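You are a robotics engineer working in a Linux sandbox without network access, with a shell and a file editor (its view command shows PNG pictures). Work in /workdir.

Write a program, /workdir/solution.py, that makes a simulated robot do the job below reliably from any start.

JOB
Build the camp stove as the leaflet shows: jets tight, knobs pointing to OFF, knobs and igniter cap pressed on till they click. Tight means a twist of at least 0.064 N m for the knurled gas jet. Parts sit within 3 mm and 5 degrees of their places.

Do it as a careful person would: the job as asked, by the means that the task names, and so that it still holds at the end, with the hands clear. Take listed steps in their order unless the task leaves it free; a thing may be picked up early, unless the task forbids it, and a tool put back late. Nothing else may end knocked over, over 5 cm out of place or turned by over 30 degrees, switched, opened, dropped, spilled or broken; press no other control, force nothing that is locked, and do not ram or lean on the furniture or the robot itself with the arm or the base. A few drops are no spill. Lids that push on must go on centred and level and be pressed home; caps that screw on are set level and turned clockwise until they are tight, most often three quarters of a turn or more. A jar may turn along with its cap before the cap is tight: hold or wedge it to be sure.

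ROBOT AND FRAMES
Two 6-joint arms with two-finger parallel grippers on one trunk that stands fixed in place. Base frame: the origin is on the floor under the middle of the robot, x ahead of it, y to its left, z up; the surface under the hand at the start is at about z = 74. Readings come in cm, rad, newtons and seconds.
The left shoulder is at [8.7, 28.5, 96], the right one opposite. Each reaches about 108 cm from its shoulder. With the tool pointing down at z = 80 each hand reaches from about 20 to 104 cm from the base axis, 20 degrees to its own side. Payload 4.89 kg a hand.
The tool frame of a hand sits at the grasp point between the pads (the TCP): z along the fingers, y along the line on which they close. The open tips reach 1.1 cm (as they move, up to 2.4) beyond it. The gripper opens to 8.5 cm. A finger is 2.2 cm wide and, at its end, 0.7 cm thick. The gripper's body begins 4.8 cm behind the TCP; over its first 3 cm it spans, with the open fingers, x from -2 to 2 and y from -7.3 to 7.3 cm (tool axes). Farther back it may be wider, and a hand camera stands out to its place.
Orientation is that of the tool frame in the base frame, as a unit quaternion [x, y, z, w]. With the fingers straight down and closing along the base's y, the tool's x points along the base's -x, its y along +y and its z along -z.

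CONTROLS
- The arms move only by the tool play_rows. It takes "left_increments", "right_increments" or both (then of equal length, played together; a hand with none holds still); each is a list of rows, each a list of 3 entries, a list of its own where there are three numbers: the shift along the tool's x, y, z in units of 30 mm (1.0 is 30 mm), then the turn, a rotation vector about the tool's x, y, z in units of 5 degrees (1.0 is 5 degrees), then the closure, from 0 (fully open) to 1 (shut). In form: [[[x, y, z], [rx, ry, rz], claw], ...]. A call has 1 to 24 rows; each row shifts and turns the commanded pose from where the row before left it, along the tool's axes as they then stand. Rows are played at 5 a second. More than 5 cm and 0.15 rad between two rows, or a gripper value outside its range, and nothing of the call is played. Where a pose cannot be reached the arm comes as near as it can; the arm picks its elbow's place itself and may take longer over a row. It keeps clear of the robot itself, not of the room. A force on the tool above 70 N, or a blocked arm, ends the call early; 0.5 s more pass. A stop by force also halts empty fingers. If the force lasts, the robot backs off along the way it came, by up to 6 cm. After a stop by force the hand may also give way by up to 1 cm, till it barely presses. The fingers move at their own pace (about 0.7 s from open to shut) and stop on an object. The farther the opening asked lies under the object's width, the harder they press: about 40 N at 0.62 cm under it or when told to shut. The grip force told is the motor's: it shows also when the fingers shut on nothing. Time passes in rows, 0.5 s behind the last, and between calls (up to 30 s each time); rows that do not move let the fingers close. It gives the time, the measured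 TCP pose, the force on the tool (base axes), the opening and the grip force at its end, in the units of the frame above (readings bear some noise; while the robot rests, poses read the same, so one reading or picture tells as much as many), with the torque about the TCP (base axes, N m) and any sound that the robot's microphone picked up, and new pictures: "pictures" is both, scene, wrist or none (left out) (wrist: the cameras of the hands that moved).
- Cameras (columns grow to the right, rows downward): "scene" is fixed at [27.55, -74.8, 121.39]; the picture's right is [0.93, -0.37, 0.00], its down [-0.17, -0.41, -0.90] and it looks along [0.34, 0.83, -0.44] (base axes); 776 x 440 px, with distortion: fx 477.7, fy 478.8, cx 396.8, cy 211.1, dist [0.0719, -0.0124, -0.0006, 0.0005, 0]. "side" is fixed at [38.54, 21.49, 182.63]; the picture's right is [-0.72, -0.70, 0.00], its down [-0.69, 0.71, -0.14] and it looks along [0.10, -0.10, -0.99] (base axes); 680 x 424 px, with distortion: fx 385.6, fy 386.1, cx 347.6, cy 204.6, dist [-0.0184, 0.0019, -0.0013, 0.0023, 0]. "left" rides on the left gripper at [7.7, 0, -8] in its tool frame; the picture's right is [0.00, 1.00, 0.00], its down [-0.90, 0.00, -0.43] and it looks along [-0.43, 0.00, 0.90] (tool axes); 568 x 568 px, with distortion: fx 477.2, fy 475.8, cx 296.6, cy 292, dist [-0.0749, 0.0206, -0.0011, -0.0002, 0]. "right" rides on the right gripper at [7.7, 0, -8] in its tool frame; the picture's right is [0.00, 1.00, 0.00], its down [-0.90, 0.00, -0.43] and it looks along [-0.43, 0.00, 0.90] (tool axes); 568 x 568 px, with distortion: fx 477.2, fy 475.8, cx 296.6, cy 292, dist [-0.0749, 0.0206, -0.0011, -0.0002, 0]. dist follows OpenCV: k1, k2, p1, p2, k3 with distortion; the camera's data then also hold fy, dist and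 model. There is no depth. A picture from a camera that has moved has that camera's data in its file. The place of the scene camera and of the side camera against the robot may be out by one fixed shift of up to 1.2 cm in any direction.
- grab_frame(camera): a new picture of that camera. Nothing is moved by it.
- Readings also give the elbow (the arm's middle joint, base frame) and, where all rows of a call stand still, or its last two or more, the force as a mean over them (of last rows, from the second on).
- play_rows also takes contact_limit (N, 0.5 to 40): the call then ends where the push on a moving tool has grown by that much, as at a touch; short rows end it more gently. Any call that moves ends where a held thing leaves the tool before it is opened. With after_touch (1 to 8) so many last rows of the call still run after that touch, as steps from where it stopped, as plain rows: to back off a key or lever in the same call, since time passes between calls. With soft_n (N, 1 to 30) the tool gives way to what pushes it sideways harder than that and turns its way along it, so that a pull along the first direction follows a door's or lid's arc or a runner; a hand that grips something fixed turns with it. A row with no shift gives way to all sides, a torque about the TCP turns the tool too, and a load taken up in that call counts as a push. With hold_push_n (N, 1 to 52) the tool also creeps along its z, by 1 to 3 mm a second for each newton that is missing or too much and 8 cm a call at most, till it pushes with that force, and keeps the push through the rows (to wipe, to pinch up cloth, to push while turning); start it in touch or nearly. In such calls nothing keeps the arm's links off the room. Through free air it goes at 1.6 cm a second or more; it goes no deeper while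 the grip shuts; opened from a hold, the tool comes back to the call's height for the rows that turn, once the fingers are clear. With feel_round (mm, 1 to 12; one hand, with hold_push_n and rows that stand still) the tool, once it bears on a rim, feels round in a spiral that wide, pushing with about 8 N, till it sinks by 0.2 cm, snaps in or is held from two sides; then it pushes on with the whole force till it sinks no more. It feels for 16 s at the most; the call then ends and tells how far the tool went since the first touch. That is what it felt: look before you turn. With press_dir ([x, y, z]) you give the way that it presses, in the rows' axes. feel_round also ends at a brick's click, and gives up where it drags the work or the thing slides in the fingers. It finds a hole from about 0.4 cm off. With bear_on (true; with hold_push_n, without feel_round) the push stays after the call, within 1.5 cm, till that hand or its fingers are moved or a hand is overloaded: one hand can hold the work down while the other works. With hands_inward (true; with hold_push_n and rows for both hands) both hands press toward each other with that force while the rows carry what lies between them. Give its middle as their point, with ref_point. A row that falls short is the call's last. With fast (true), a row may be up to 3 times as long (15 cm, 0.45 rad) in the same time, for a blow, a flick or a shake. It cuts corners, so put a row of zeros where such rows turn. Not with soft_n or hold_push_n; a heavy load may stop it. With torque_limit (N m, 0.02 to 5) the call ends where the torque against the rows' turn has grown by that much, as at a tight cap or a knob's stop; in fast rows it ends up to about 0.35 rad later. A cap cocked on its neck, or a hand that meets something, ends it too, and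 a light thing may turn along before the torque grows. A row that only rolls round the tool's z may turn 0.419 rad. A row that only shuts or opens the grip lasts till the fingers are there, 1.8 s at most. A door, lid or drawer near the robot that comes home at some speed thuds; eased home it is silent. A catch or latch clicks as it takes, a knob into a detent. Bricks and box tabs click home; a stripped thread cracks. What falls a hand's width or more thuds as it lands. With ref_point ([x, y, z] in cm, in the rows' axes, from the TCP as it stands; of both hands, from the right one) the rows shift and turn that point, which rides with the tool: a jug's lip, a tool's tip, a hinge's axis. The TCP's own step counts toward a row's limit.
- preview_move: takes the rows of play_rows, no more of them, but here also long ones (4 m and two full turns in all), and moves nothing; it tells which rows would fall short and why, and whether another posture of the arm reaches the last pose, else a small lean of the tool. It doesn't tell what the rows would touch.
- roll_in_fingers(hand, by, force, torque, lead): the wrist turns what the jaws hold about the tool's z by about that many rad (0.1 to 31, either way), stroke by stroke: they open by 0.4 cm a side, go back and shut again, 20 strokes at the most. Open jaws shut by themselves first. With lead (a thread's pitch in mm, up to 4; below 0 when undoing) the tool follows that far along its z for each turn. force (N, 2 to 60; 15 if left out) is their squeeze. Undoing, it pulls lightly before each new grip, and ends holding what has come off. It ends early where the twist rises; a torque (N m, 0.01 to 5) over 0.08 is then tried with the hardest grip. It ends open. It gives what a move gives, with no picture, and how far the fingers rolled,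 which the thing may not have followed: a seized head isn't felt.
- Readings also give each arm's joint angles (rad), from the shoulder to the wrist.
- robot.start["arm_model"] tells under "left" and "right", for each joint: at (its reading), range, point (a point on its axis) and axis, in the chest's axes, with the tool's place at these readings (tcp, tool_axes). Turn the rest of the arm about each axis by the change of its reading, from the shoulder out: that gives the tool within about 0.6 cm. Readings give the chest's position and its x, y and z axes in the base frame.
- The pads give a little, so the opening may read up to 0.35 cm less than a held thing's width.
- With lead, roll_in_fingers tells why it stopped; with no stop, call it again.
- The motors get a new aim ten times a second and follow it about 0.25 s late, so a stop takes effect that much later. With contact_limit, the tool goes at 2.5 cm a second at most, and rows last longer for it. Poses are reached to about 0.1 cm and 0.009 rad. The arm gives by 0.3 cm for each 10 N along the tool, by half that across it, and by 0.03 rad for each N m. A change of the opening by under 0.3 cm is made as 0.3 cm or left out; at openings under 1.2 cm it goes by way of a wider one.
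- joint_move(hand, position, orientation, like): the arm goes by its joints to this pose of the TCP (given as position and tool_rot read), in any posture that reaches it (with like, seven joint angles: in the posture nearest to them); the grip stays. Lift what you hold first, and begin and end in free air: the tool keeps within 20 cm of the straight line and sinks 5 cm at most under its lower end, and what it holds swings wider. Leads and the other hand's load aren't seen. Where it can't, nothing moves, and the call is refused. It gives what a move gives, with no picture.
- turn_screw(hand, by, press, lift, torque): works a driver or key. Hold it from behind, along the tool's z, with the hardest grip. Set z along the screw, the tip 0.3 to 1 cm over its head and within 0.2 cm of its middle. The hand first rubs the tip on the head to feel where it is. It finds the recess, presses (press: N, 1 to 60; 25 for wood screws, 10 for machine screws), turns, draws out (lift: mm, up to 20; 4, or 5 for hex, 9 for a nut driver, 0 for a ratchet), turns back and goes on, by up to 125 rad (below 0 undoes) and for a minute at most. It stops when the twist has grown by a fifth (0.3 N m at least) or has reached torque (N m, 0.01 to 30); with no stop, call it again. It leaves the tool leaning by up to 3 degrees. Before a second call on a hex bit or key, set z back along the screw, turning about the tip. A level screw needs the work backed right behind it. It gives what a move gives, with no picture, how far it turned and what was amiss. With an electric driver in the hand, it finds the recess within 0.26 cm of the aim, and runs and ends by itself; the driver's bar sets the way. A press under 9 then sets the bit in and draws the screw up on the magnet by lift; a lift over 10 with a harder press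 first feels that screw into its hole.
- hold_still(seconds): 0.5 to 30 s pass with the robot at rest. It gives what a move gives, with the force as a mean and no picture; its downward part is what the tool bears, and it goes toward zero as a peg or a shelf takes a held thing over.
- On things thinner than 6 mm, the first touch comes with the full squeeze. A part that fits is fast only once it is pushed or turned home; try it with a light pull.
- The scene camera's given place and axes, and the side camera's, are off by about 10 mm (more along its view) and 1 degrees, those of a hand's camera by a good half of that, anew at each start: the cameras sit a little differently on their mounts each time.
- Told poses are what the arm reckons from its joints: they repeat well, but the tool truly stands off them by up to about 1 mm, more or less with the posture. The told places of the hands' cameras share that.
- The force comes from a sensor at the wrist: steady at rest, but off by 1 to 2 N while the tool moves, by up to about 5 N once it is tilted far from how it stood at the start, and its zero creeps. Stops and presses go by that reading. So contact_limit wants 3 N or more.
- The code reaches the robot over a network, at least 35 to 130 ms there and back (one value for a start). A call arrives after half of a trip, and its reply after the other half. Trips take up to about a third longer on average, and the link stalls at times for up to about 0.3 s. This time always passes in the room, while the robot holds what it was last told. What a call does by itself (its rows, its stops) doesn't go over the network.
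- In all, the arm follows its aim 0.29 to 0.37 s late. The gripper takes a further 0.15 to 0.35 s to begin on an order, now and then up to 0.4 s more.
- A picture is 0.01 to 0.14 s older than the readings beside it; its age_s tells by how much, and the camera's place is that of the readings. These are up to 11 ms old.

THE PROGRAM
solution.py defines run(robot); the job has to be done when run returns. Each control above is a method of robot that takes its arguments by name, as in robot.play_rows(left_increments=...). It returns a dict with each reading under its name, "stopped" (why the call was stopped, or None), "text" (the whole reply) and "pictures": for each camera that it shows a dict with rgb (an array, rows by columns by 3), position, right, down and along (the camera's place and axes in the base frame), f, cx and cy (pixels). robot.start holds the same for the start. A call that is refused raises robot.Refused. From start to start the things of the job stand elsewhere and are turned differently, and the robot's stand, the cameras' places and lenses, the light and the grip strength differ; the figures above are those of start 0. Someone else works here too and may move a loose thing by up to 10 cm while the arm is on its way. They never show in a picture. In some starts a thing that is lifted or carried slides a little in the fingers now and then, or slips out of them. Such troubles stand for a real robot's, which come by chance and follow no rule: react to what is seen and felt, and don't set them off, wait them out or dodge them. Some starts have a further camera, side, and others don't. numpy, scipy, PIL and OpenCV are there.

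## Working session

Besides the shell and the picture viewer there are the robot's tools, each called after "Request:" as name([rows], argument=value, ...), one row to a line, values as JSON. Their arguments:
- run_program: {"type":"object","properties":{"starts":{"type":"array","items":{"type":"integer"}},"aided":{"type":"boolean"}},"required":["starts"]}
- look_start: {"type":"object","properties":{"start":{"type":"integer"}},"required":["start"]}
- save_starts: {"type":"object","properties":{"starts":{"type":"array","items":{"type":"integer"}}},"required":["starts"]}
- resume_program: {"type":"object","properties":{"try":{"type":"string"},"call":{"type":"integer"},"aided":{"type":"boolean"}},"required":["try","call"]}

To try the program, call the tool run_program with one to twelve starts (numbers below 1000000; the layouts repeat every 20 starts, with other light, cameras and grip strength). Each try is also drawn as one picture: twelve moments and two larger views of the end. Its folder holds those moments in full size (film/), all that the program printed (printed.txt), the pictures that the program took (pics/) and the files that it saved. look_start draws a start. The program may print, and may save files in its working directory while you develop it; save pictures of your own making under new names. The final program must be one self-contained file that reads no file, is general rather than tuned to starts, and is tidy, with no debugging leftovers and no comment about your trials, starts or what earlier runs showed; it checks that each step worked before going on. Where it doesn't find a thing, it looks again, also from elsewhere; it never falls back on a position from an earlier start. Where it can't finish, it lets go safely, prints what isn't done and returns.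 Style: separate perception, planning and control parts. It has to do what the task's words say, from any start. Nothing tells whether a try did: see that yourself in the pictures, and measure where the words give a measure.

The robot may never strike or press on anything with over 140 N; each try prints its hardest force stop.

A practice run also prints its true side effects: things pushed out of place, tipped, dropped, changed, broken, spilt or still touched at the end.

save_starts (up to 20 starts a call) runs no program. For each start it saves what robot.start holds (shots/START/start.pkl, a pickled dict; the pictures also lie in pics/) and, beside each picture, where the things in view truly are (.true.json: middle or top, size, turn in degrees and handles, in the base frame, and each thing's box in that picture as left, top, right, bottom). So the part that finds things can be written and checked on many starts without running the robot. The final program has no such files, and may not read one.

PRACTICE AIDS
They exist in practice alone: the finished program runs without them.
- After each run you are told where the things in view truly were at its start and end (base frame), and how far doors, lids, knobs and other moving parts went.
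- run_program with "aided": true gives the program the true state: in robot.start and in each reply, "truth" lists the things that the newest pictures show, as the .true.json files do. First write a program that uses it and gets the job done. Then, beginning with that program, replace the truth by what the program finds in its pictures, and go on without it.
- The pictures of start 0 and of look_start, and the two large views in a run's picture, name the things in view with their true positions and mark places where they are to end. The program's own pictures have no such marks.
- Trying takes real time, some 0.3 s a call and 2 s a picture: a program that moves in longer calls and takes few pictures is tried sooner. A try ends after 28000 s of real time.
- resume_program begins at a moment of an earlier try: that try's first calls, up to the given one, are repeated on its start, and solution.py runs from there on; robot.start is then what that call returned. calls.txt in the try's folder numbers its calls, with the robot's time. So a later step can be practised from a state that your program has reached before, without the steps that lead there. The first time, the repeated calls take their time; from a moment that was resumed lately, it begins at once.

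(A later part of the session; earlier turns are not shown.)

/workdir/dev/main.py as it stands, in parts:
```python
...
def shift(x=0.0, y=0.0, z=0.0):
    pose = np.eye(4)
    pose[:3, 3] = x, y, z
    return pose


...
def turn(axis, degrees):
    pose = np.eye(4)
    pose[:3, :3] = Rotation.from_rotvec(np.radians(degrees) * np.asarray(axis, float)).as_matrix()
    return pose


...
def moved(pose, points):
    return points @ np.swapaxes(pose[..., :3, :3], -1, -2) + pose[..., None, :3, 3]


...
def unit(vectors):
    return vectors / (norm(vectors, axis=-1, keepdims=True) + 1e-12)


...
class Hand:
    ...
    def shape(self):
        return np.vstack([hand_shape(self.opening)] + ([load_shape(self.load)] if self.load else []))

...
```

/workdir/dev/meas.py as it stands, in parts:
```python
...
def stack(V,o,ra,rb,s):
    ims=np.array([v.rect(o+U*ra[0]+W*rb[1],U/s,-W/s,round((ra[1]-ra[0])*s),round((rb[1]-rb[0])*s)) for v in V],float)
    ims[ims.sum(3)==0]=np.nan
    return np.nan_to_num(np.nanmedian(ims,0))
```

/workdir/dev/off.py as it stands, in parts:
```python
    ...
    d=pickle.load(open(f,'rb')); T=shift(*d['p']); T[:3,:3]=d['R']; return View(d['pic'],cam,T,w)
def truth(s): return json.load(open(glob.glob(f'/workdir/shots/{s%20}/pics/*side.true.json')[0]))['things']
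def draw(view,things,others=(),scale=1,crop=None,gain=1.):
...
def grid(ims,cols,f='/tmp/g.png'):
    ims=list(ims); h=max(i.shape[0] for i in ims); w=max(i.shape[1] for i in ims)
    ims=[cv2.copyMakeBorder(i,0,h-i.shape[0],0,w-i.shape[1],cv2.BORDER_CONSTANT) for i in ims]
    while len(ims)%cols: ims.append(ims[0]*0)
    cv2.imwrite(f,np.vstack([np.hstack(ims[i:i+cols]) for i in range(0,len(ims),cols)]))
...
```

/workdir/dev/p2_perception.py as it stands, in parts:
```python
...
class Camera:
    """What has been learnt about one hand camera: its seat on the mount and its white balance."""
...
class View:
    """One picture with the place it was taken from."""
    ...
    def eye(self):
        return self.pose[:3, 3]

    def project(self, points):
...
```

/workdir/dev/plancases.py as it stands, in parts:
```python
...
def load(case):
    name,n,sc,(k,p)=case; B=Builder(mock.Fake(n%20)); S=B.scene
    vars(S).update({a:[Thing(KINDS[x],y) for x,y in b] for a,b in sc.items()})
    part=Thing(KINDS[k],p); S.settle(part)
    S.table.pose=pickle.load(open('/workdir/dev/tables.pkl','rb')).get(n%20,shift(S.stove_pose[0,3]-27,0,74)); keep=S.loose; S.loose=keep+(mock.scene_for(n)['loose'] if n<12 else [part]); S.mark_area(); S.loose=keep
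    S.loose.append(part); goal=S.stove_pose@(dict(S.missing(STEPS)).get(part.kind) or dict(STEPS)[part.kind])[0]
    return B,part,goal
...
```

Request:
run_program(starts=[40,41,42,43])

```text
start 40: the program ran to its end; ended at 1499 s after 751 calls; force stops 0; side effects: none; picture: runs/020_start40/film.png
truly, at the start (base frame, cm): stove case middle [56.3, 3.1, 77.1], turned -89.0 degrees; wind shield middle [71.6, -22.7, 79.2], turned -10.0 degrees; wind shield middle [71.0, -26.3, 79.2], turned -10.0 degrees; wind shield middle [70.3, -29.8, 79.2], turned -10.0 degrees; wind shield middle [69.7, -33.4, 79.2], turned -10.0 degrees; long pot bar middle [68.3, 41.1, 77.7], turned -5.0 degrees; short pot bar middle [68.0, 37.5, 77.7], turned -5.0 degrees; burner cup middle [58.2, 52.2, 75.2], turned 85.0 degrees; flame ring middle [51.2, 41.4, 74.7], turned -26.0 degrees; burner cover middle [41.6, 41.8, 74.7], turned 158.0 degrees; long pot bar middle [67.7, 33.9, 77.7], turned -5.0 degrees; short pot bar middle [67.4, 30.3, 77.7], turned -5.0 degrees; burner cup middle [75.0, -8.8, 75.2], turned 162.0 degrees; flame ring middle [48.0, -25.5, 74.7], turned 8.0 degrees; burner cover middle [53.1, -35.6, 74.7], turned 3.0 degrees; knurled gas jet middle [73.9, 20.9, 74.7], turned -122.0 degrees
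truly, at the end (base frame, cm): stove case middle [56.3, 3.1, 77.1], turned -89.0 degrees; wind shield middle [65.6, -3.6, 83.5], turned 91.0 degrees; wind shield middle [57.4, -12.9, 83.6], turned 1.0 degrees; wind shield middle [56.7, 21.0, 83.6], turned 1.0 degrees; wind shield middle [65.1, 12.1, 83.6], turned 91.0 degrees; long pot bar middle [57.3, 12.1, 82.0], turned -89.0 degrees; short pot bar middle [57.6, -3.9, 82.0], turned 1.0 degrees; burner cup middle [57.4, 12.1, 80.0], turned 26.0 degrees; flame ring middle [57.3, 12.0, 81.3], turned -56.0 degrees; burner cover middle [57.3, 12.0, 82.2], turned 130.0 degrees; long pot bar middle [57.7, -3.9, 82.0], turned -89.0 degrees; short pot bar middle [57.3, 12.1, 82.0], turned 1.0 degrees; burner cup middle [57.7, -3.9, 80.0], turned 178.0 degrees; flame ring middle [57.8, -3.9, 81.3], turned 24.0 degrees; burner cover middle [57.8, -3.9, 82.2], turned 50.0 degrees; knurled gas jet middle [57.3, 12.1, 79.5], turned -118.0 degrees

start 41: the program ran to its end; ended at 1416 s after 694 calls; force stops 0; side effects: none; picture: runs/020_start41/film.png
truly, at the start (base frame, cm): stove case middle [67.6, 0.2, 77.1], turned -88.0 degrees; wind shield middle [81.5, -28.1, 79.2], turned -11.0 degrees; wind shield middle [80.9, -31.7, 79.2], turned -11.0 degrees; wind shield middle [80.2, -35.2, 79.2], turned -11.0 degrees; wind shield middle [79.6, -38.7, 79.2], turned -11.0 degrees; long pot bar middle [76.9, 34.7, 77.7], turned 1.0 degrees; short pot bar middle [77.0, 31.1, 77.7], turned 1.0 degrees; burner cup middle [78.8, 44.0, 75.2], turned -5.0 degrees; flame ring middle [51.5, 5.5, 74.7], turned -40.0 degrees; burner cover middle [63.8, 41.6, 74.7], turned -64.0 degrees; long pot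 bar middle [77.0, 27.5, 77.7], turned 1.0 degrees; short pot bar middle [77.0, 23.9, 77.7], turned 1.0 degrees; burner cup middle [64.5, -34.6, 75.2], turned 152.0 degrees; flame ring middle [61.9, -26.0, 74.7], turned 73.0 degrees; burner cover middle [54.2, -42.8, 74.7], turned -3.0 degrees; knurled gas jet middle [85.1, -0.5, 74.7], turned -50.0 degrees
truly, at the end (base frame, cm): stove case middle [67.6, 0.2, 77.1], turned -88.0 degrees; wind shield middle [77.0, -6.4, 83.5], turned 92.0 degrees; wind shield middle [69.1, -15.8, 83.6], turned 2.0 degrees; wind shield middle [67.7, 18.3, 83.6], turned 2.0 degrees; wind shield middle [76.5, 9.2, 83.6], turned 92.0 degrees; long pot bar middle [68.4, 9.1, 82.0], turned -88.0 degrees; short pot bar middle [69.1, -6.9, 82.0], turned 2.0 degrees; burner cup middle [68.5, 9.1, 80.0], turned -48.0 degrees; flame ring middle [68.5, 9.1, 81.3], turned -23.0 degrees; burner cover middle [68.5, 9.1, 82.2], turned -121.0 degrees; long pot bar middle [69.1, -6.9, 82.0], turned -88.0 degrees; short pot bar middle [68.5, 9.1, 82.0], turned 2.0 degrees; burner cup middle [69.1, -6.8, 80.0], turned -161.0 degrees; flame ring middle [69.1, -6.8, 81.3], turned 117.0 degrees; burner cover middle [69.1, -6.8, 82.2], turned 29.0 degrees; knurled gas jet middle [68.5, 9.1, 79.5], turned -32.0 degrees

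start 42: the program ran to its end; ended at 1550 s after 754 calls; force stops 0; side effects: none; picture: runs/020_start42/film.png
truly, at the start (base frame, cm): stove case middle [87.4, 8.5, 77.1], turned -88.0 degrees; wind shield middle [84.8, -14.5, 79.2], turned 2.0 degrees; wind shield middle [84.9, -18.1, 79.2], turned 2.0 degrees; wind shield middle [85.1, -21.7, 79.2], turned 2.0 degrees; wind shield middle [85.2, -25.3, 79.2], turned 2.0 degrees; long pot bar middle [92.5, 47.4, 77.7], turned 15.0 degrees; short pot bar middle [93.4, 43.9, 77.7], turned 15.0 degrees; burner cup middle [62.6, 20.7, 75.2], turned -161.0 degrees; flame ring middle [64.1, 32.3, 74.7], turned 57.0 degrees; burner cover middle [66.1, 49.7, 74.7], turned -156.0 degrees; long pot bar middle [94.3, 40.5, 77.7], turned 15.0 degrees; short pot bar middle [95.2, 37.0, 77.7], turned 15.0 degrees; burner cup middle [91.8, -35.9, 75.2], turned -70.0 degrees; flame ring middle [70.9, -19.8, 74.7], turned 144.0 degrees; burner cover middle [64.2, -32.1, 74.7], turned -50.0 degrees; knurled gas jet middle [72.3, 38.5, 74.7], turned 19.0 degrees
truly, at the end (base frame, cm): stove case middle [87.4, 8.5, 77.1], turned -88.0 degrees; wind shield middle [96.3, 17.5, 83.6], turned -88.0 degrees; wind shield middle [87.6, 26.6, 83.5], turned 2.0 degrees; wind shield middle [88.8, -7.5, 83.6], turned 2.0 degrees; wind shield middle [96.6, 1.9, 83.6], turned -88.0 degrees; long pot bar middle [88.3, 17.4, 82.0], turned -88.0 degrees; short pot bar middle [88.9, 1.4, 82.0], turned 2.0 degrees; burner cup middle [88.3, 17.4, 80.0], turned -144.0 degrees; flame ring middle [88.4, 17.4, 81.3], turned 29.0 degrees; burner cover middle [88.3, 17.4, 82.2], turned 176.0 degrees; long pot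 bar middle [88.9, 1.4, 82.0], turned -88.0 degrees; short pot bar middle [88.3, 17.4, 82.0], turned 2.0 degrees; burner cup middle [88.9, 1.4, 80.0], turned -39.0 degrees; flame ring middle [89.0, 1.5, 81.3], turned 176.0 degrees; burner cover middle [88.9, 1.5, 82.2], turned -19.0 degrees; knurled gas jet middle [88.3, 17.4, 79.5], turned 13.0 degrees

start 43: the program ran to its end; ended at 1538 s after 736 calls; force stops 0; side effects: none; picture: runs/020_start43/film.png
truly, at the start (base frame, cm): stove case middle [61.3, -0.5, 77.1], turned -88.0 degrees; wind shield middle [68.1, -29.1, 79.2], turned 29.0 degrees; wind shield middle [69.8, -32.2, 79.2], turned 29.0 degrees; wind shield middle [71.5, -35.4, 79.2], turned 29.0 degrees; wind shield middle [73.2, -38.6, 79.2], turned 29.0 degrees; long pot bar middle [68.6, 39.3, 77.7], turned 8.0 degrees; short pot bar middle [69.1, 35.7, 77.7], turned 8.0 degrees; burner cup middle [79.6, -3.7, 75.2], turned -157.0 degrees; flame ring middle [48.4, 23.4, 74.7], turned 174.0 degrees; burner cover middle [47.6, 34.9, 74.7], turned 154.0 degrees; long pot bar middle [69.6, 32.1, 77.7], turned 8.0 degrees; short pot bar middle [70.1, 28.5, 77.7], turned 8.0 degrees; burner cup middle [45.7, -21.2, 75.2], turned 164.0 degrees; flame ring middle [46.9, -30.4, 74.7], turned 61.0 degrees; burner cover middle [53.7, -40.4, 74.7], turned -12.0 degrees; knurled gas jet middle [57.0, 32.1, 74.7], turned -98.0 degrees
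truly, at the end (base frame, cm): stove case middle [61.3, -0.5, 77.1], turned -88.0 degrees; wind shield middle [70.8, -7.1, 83.6], turned 92.0 degrees; wind shield middle [62.7, -16.7, 83.5], turned 2.0 degrees; wind shield middle [61.4, 17.4, 83.6], turned 2.0 degrees; wind shield middle [70.2, 8.5, 83.6], turned 92.0 degrees; long pot bar middle [62.2, 8.4, 82.0], turned -88.0 degrees; short pot bar middle [62.8, -7.5, 82.0], turned 2.0 degrees; burner cup middle [62.2, 8.4, 80.0], turned -155.0 degrees; flame ring middle [62.2, 8.4, 81.3], turned 176.0 degrees; burner cover middle [62.2, 8.4, 82.2], turned 126.0 degrees; long pot bar middle [62.8, -7.5, 82.0], turned -88.0 degrees; short pot bar middle [62.3, 8.4, 82.0], turned 2.0 degrees; burner cup middle [62.8, -7.6, 80.0], turned 136.0 degrees; flame ring middle [62.8, -7.7, 81.3], turned 92.0 degrees; burner cover middle [62.7, -7.6, 82.2], turned 38.0 degrees; knurled gas jet middle [62.2, 8.4, 79.5], turned -93.0 degrees
```

```bash
cd /workdir; cmp solution.py dev/main.py && echo same; for s in 40 41 42 43; do echo == $s; cat runs/020_start$s/printed.txt; ls runs/020_start$s; done; cp solution.py /workdir/dev/final_020.py
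```

```text
same
== 40
calls.txt
film
film.png
pics
printed.txt
solution.py
== 41
calls.txt
film
film.png
pics
printed.txt
solution.py
== 42
calls.txt
film
film.png
pics
printed.txt
solution.py
== 43
calls.txt
film
film.png
pics
printed.txt
solution.py
```

View /workdir/runs/020_start40/film.png

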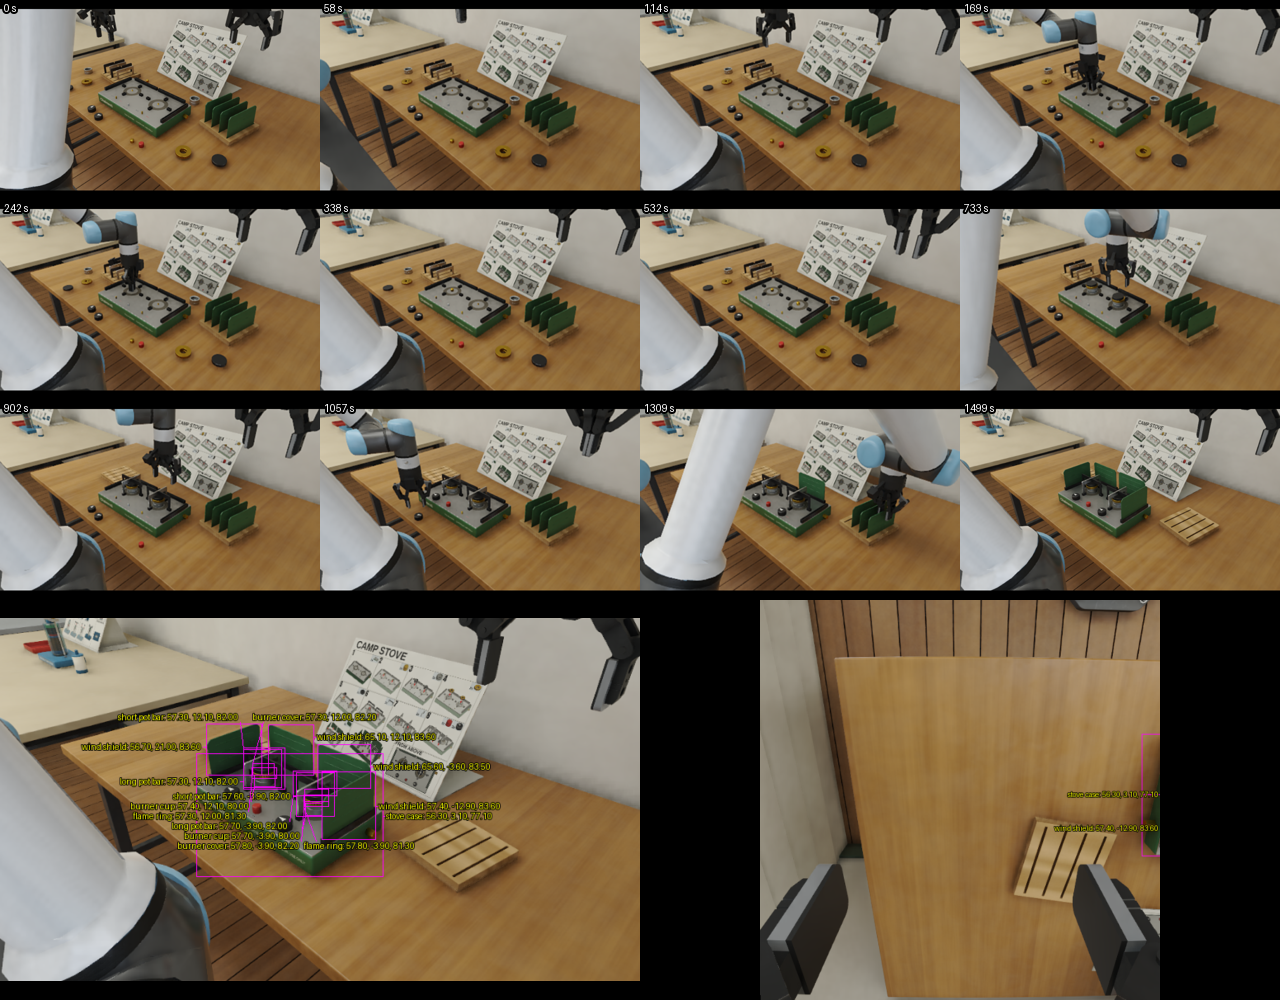

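```bash
cd /workdir; head -c 1500 runs/020_start40/calls.txt; echo; for s in 40 41 42 43; do echo == $s; grep -ciE "snap|click" runs/020_start$s/calls.txt; ls runs/020_start$s/pics | wc -l; done; ls runs/020_start40/pics | tail -5; ls runs/020_start40/film; grep -n "STEPS\|BURNERS\|^SLOTS\|JET_TORQUE" dev/p1_geometry.py
```

```text
1 2.2 s play_rows
2 4.7 s play_rows
3 6.7 s play_rows
4 9.4 s play_rows
5 9.5 s grab_frame
6 12.1 s play_rows
7 12.2 s grab_frame
8 15.0 s play_rows
9 15.1 s grab_frame
10 17.6 s play_rows
11 17.7 s grab_frame
12 20.7 s play_rows
13 20.8 s grab_frame
14 23.4 s play_rows
15 23.5 s grab_frame
16 26.2 s play_rows
17 26.3 s grab_frame
18 29.0 s play_rows
19 29.1 s grab_frame
20 58.4 s play_rows
21 61.6 s play_rows
22 65.2 s play_rows
23 66.7 s play_rows
24 68.5 s play_rows
25 73.2 s play_rows
26 73.3 s grab_frame
27 75.5 s play_rows
28 75.6 s grab_frame
29 79.9 s play_rows
30 80.0 s grab_frame
31 82.4 s play_rows
32 82.5 s grab_frame
33 86.8 s play_rows
34 86.9 s grab_frame
35 89.2 s play_rows
36 89.3 s grab_frame
37 95.2 s play_rows
38 97.2 s play_rows
39 100.8 s play_rows
40 104.2 s play_rows
41 105.8 s play_rows
42 107.7 s play_rows
43 111.7 s play_rows
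44 111.8 s grab_frame
45 114.1 s play_rows
46 114.2 s grab_frame
47 118.5 s play_rows
48 118.6 s grab_frame
49 120.9 s play_rows
50 121.0 s grab_frame
51 125.4 s play_rows
52 125.5 s grab_frame
53 127.8 s play_rows
54 127.9 s grab_frame
55 139.2 s play_rows
56 143.5 s play_rows
57 143.6 s grab_frame
58 146.0 s play_rows
59 146.1 s grab_frame
60 149.3 s play_rows
61 150.9 s play_rows
62 152.6 s play_rows
63 156.0 s play_rows
64 156.1 s grab_frame
65 157.7 s play_rows
66 160.4 s play_rows
67 161.4 s play_rows
68 162.3 s play_rows
69 168.9 s play_rows
70 170.1 s play_rows
71 175.7 s play_rows
72 179.2 s play_rows
73 180.2 s play_r
== 40
0
288
== 41
0
280
== 42
0
284
== 43
0
304
805_right.png
807_right.json
807_right.png
809_right.json
809_right.png
00_0s.png
01_58s.png
02_114s.png
03_169s.png
04_242s.png
05_338s.png
06_532s.png
07_733s.png
08_902s.png
09_1057s.png
10_1309s.png
11_1499s.png
259:BURNERS = [shift(x, 1.2) for x in (-8, 8)]
271:SLOTS = [shift(0, y, 0.5) for y in (-5.4, -1.8, 1.8, 5.4)]
279:STEPS = [
280:    (JET, BURNERS),
281:    (CUP, BURNERS),
282:    (RING, [raised(burner, 1.8) for burner in BURNERS]),
283:    (COVER, [raised(burner, 2.7) for burner in BURNERS]),
284:    (LONG_BAR, BURNERS),
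285:    (SHORT_BAR, [burner @ turn(Z, 90) for burner in BURNERS]),
291:JET_TORQUE = 0.064  # N m
```

```bash
cd /workdir; sed -n 150,309p dev/p1_geometry.py
```

```text
    entry: float = 0.0      # height over its place at which it can first catch
    rest: float = 0.0       # height over its place when it is merely set on
    topple: float = 0.0     # the lean from which it still falls back onto its foot
    flat: bool = False
    mirrors: bool = False   # only its upper faces have its colour; the others show the table

    def __post_init__(self):
        self.corners = np.vstack([solid.corners for solid in self.solids])
        self.low, self.high = self.corners.min(0), self.corners.max(0)
        self.middle = (self.low + self.high) / 2
        self.radius = norm(self.corners - self.middle, axis=1).max()


@dataclass(eq=False)
class Thing:
    kind: Kind
    pose: np.ndarray

    @property
    def middle(self):
        return moved(self.pose, self.kind.middle[None])[0]

    @property
    def centred(self):
        return self.pose @ shift(*self.kind.middle)

    def turned(self, axis, degrees):
        """Its pose after a turn about one of its own axes through its middle."""
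        return self.centred @ turn(axis, degrees) @ shift(*-self.kind.middle)

    def skin(self):
        """Points spread over a part."""
        kind = self.kind
        if kind.flat:
            points = np.array([(x, 0, z) for x in np.linspace(kind.low[0], kind.high[0], 15)
                               for z in np.linspace(0, kind.high[2], 9)])
            return moved(self.pose, points[Thing(kind, np.eye(4)).distance(points) < 0.01])
        return moved(self.pose, np.vstack([solid.corners[::3] for solid in kind.solids]))

    def distance(self, points):
        local = moved(inv(self.pose), points)
        return np.min([solid.distance(local) for solid in self.kind.solids], axis=0)

    def hides(self, eye, points, pad):
        """Which of the points it hides from the eye."""
        rays, to_middle = unit(points - eye), self.middle - eye
        near = norm(np.cross(rays, to_middle), axis=1) < self.kind.radius + pad
        hidden = np.zeros(len(points), bool)
        if near.any():
            back = inv(self.pose)
            eye, points = moved(back, eye[None])[0], moved(back, points[near])
            limit = 1 - (0.1 + 3 * pad) / norm(points - eye, axis=1)
            hidden[near] = np.any([solid.entry(eye, points, pad) < limit for solid in self.kind.solids], axis=0)
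        return hidden


def gaps(points, radii, things):
    """For each set of spheres, the least distance to the things, up to 3 cm."""
    least = np.full(points.shape[:2], 3.0)
    radii = np.broadcast_to(radii, least.shape)
    for thing in things:
        near = ((points - thing.middle) ** 2).sum(2) < (thing.kind.radius + radii + 3) ** 2
        if near.any():
            least[near] = np.minimum(least[near], thing.distance(points[near]) - radii[near])
    return least.min(1)


def rectangle(length, width, y=0.0, z=0.0):
    return np.array([(a * length / 2, y + b * width / 2, z) for a, b in ((-1, -1), (1, -1), (1, 1), (-1, 1))])


def rack(name, slot_width):
    return Kind(name, [block(0, 0, 16, 14.6, 2.0)], 'any',
                [Mark(rectangle(14.6, slot_width, slot[1, 3], 2.0), sign=1) for slot in SLOTS])


def pot_bar(name, length, colour, entry):
    end = length / 2
    legs = [box(xs, (-0.2, 0.2), (0, 4.9)) for xs in ((-end, 1 - end), (end - 1, end))]
    beam = sheet(0.4, (end, 4.9), (end, 6.1), (end - 0.3, 6.4))
    return Kind(name, [beam] + legs, colour, [Mark(rectangle(length - 0.6, 0.4, z=6.4))],
                width=0.4, tip_height=4.8, entry=entry, flat=True, mirrors=colour == 'steel')


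JET = Kind('gas jet', [lathe((0.63, 0), (0.69, 0.08), (0.69, 1.04), (0.37, 1.38))], 'brass',
           [Mark(circle(0.39, z=1.38), sign=-1), Mark(circle(0.33), facing=-1, sign=1)],
           width=1.4, tip_height=0.3, entry=0.65, rest=0.4, topple=24)
CUP = Kind('burner cup', [disc(2.2, 0, 2.4)], 'steel',
           [Mark(circle(2.17, z=2.35)), Mark(circle(1.65, z=2.4)), Mark(circle(0.8, z=0.95), sunk=True),
            Mark(circle(2.17, z=0.05), facing=-1), Mark(circle(0.85), facing=-1)],
           width=4.4, tip_height=1.2, entry=1.4, topple=42)
RING = Kind('flame ring', [disc(2.6, 0.6, 1.5), disc(1.5, 0, 0.7)], 'brass',
            [Mark(circle(2.58, z=1.43)), Mark(circle(1.13, z=1.5)),
             Mark(circle(2.58, z=0.67), facing=-1), Mark(circle(1.5), facing=-1), Mark(circle(1.1), facing=-1)],
            width=5.2, tip_height=0.5, entry=0.6, topple=60)
COVER = Kind('burner cover', [disc(2.3, 0.6, 1.5), disc(1.0, 0, 0.7)], 'dark', [Mark(circle(0.97), facing=-1)],
             width=4.6, tip_height=0.75, entry=0.6, topple=60)
LONG_BAR = pot_bar('long pot bar', 12.6, 'dark', entry=1.0)
SHORT_BAR = pot_bar('short pot bar', 10.0, 'steel', entry=1.5)
CAP = Kind('igniter cap', [lathe((0.83, 0), (0.89, 0.08), (0.89, 1.3), (0.7, 1.5))], 'red',
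           [Mark(circle(0.35), facing=-1, sign=1)], width=1.8, tip_height=0.4, entry=1.05, rest=0.1, topple=24)
KNOB = Kind('knob', [lathe((1.48, 0), (1.58, 0.1), (1.58, 1.62), (1.42, 1.78))], 'dark',
            [Mark(circle(0.35), facing=-1, sign=1)], width=3.2, tip_height=0.5, entry=1.05, rest=0.1, topple=42)
SHIELD = Kind('wind shield', [sheet(0.3, (7, 0), (7, 8.6), (6.1, 9.5))], 'green', [Mark(rectangle(12.2, 0.3, z=9.5))],
              width=0.3, tip_height=7.1, entry=1.4, flat=True)
ARROW = Kind('arrow', [Convex([(x, y, z) for x, y in ((1.45, 0), (-0.2, 0.47), (-0.2, -0.47)) for z in (1.79, 1.8)])], 'white')

# The stove's origin is in the middle of its deck, x to its right, y to its back.
TABLE_HEIGHT, DECK_HEIGHT = 74.0, 4.8
BURNERS = [shift(x, 1.2) for x in (-8, 8)]
CONTROLS = [(-8, -7.4), (0, -7.4), (8, -7.4)]
CASE = Kind('stove case', [box((-18, 18), (-10, 10), (-DECK_HEIGHT, 0))], 'pale', [Mark(rectangle(36, 20))])
FITTINGS = Kind(
    'stove fittings',
    [block(x + side * 5.8, 1.2, 1.65, 1.05, 1.0) for x in (-8, 8) for side in (-1, 1)]
    + [block(x, 1.2 + side * 4.5, 1.05, 1.65, 1.0) for x in (-8, 8) for side in (-1, 1)]
    + [block(side * 7.8, 9.1, 14.7, 1.0, 1.4) for side in (-1, 1)]
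    + [block(side * 17.1, 0.8, 1.0, 14.7, 1.4) for side in (-1, 1)], 'black',
    [Mark(circle(radius, x, 1.2, count=72), sign=sign) for x in (-8, 8) for radius, sign in ((2.4, -1), (3.99, 1))])
PINS = Kind('stove pins', [block(x, y, 0.6, 0.6, 1.05) for x, y in CONTROLS]
            + [block(x, 1.2, 0.6, 0.6, 0.65) for x in (-8, 8)] + [box((18, 19.8), (3, 7), (-3.6, -1.4))])
SLOTS = [shift(0, y, 0.5) for y in (-5.4, -1.8, 1.8, 5.4)]
BAR_RACK, SHIELD_RACK = rack('bar rack', 0.52), rack('shield rack', 0.42)
SLOT_DEPTH, SLOT_LEAN = 1.5, 13   # a plate leans by less than that in any slot
RACKS = {SHIELD_RACK: [SHIELD] * 4, BAR_RACK: [SHORT_BAR, LONG_BAR] * 2}
LEAFLET = Kind('leaflet', [box((0, 0.4), (-21, 21), (0, 30), turn(Y, 30)), box((1.5, 19), (-21, 21), (0, 0.2))], 'pale')
TABLE = Kind('table', [box((0, 130), (-100, 100), (-20, 0))])   # its origin is on the front edge

# The leaflet's steps in order: each kind of part and its places on the stove.
STEPS = [
    (JET, BURNERS),
    (CUP, BURNERS),
    (RING, [raised(burner, 1.8) for burner in BURNERS]),
    (COVER, [raised(burner, 2.7) for burner in BURNERS]),
    (LONG_BAR, BURNERS),
    (SHORT_BAR, [burner @ turn(Z, 90) for burner in BURNERS]),
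    (CAP, [shift(*CONTROLS[1])]),
    (KNOB, [shift(*CONTROLS[i]) @ turn(Z, 180) for i in (0, 2)]),
    (SHIELD, [shift(7.8, 9.1), shift(-7.8, 9.1), shift(-17.1, 0.8) @ turn(Z, 90), shift(17.1, 0.8) @ turn(Z, 90)]),
]

JET_TORQUE = 0.064  # N m
FULL_OPENING = 8.5
TOOL_DOWN = turn(Y, 180)
CAMERA_ON_TOOL = shift(7.7, 0, -8) @ turn(Y, -25.5) @ turn(Z, 90)


def tip_reach(opening):
    """How far the fingertips stand out beyond the grasp point; they swing on parallel links."""
    return 1.1 + 0.95 * (np.sqrt(5.715 ** 2 - (opening / 2 - 0.51) ** 2) - 4.32)


def fingers(opening):
    """The two fingers as a camera sees them, in the tool's frame."""
    tip, inner = tip_reach(opening), opening / 2
    solids = []
    for side in (-1, 1):
        solids.append(box((-1.1, 1.1), (side * inner, side * (inner + 1.4)), (tip - 3.8, tip)))
        solids.append(box((-2, 2), (side * (inner - 0.3), side * (inner + 3.2)), (-8, tip - 3.8)))
    return Kind('fingers', solids)
```

```bash
cd /workdir; cat runs/020_start40/pics/809_right.json | head -c 900; echo; cat > dev/endview.py <<'E'
"""endview.py run start:x,y,turn ... : rectified top view of the controls from the last pictures"""
import sys,json,glob,os; sys.path.insert(0,'/workdir/dev')
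from off import *
def views(d,n=12):
    out=[]
    for f in sorted(glob.glob(d+'/pics/*.json'),key=lambda f:int(os.path.basename(f).split('_')[0]))[-n:]:
        if f.endswith('true.json'): continue
        j=json.load(open(f)); j['rgb']=cv2.imread(f[:-5]+'.png')[...,::-1].copy()
        c=Camera(); v=View(j,c,np.eye(4),8.5); v.f=f; out.append(v)
    return out
ims=[]
for a in sys.argv[2:]:
    s,p=a.split(':'); x,y,t=map(float,p.split(',')); S=shift(x,y,78.8)@turn(Z,t)
    V=views(f'/workdir/runs/{sys.argv[1]}_start{s}')
    for cx in (-8,0,8):
        c=moved(S,np.array([[cx+0.9*0,-7.4,1.8]]))[0]
        ok=[v for v in V if np.abs(v.project(c[None])[0]-(284,230)).max()<225]
        v=max(ok,key=lambda v:unit(v.eye-c)[2])
        g=np.stack(np.meshgrid(np.linspace(-3.5,3.5,210)+cx,np.linspace(3.5,-3.5,210)-7.4),-1)
        px=v.project(moved(S,np.dstack([g,np.full(g.shape[:2],1.8)]).reshape(-1,3))).reshape(210,210,2).astype(np.float32)
        im=cv2.remap(v.raw[...,::-1],px[...,0],px[...,1],cv2.INTER_CUBIC); cv2.putText(im,s,(3,14),0,.5,(0,255,255)); ims.append(im)
grid(ims,6)
E
python dev/endview.py 020 40:56.5,4.1,-89 41:67.6,1.1,-88 42:87.4,9.4,-88 43:61.3,0.4,-88
```

```text
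{"position": [57.58, 9.35, 109.72], "right": [0.8645, 0.5027, 0.0018], "down": [0.4541, -0.7825, 0.4261], "along": [0.2157, -0.3675, -0.9047], "f": 477.2, "cx": 296.6, "cy": 292.0, "fy": 475.8, "dist": [-0.0749, 0.0206, -0.0011, -0.0002, 0], "model": "radial", "age_s": 0.024}
```

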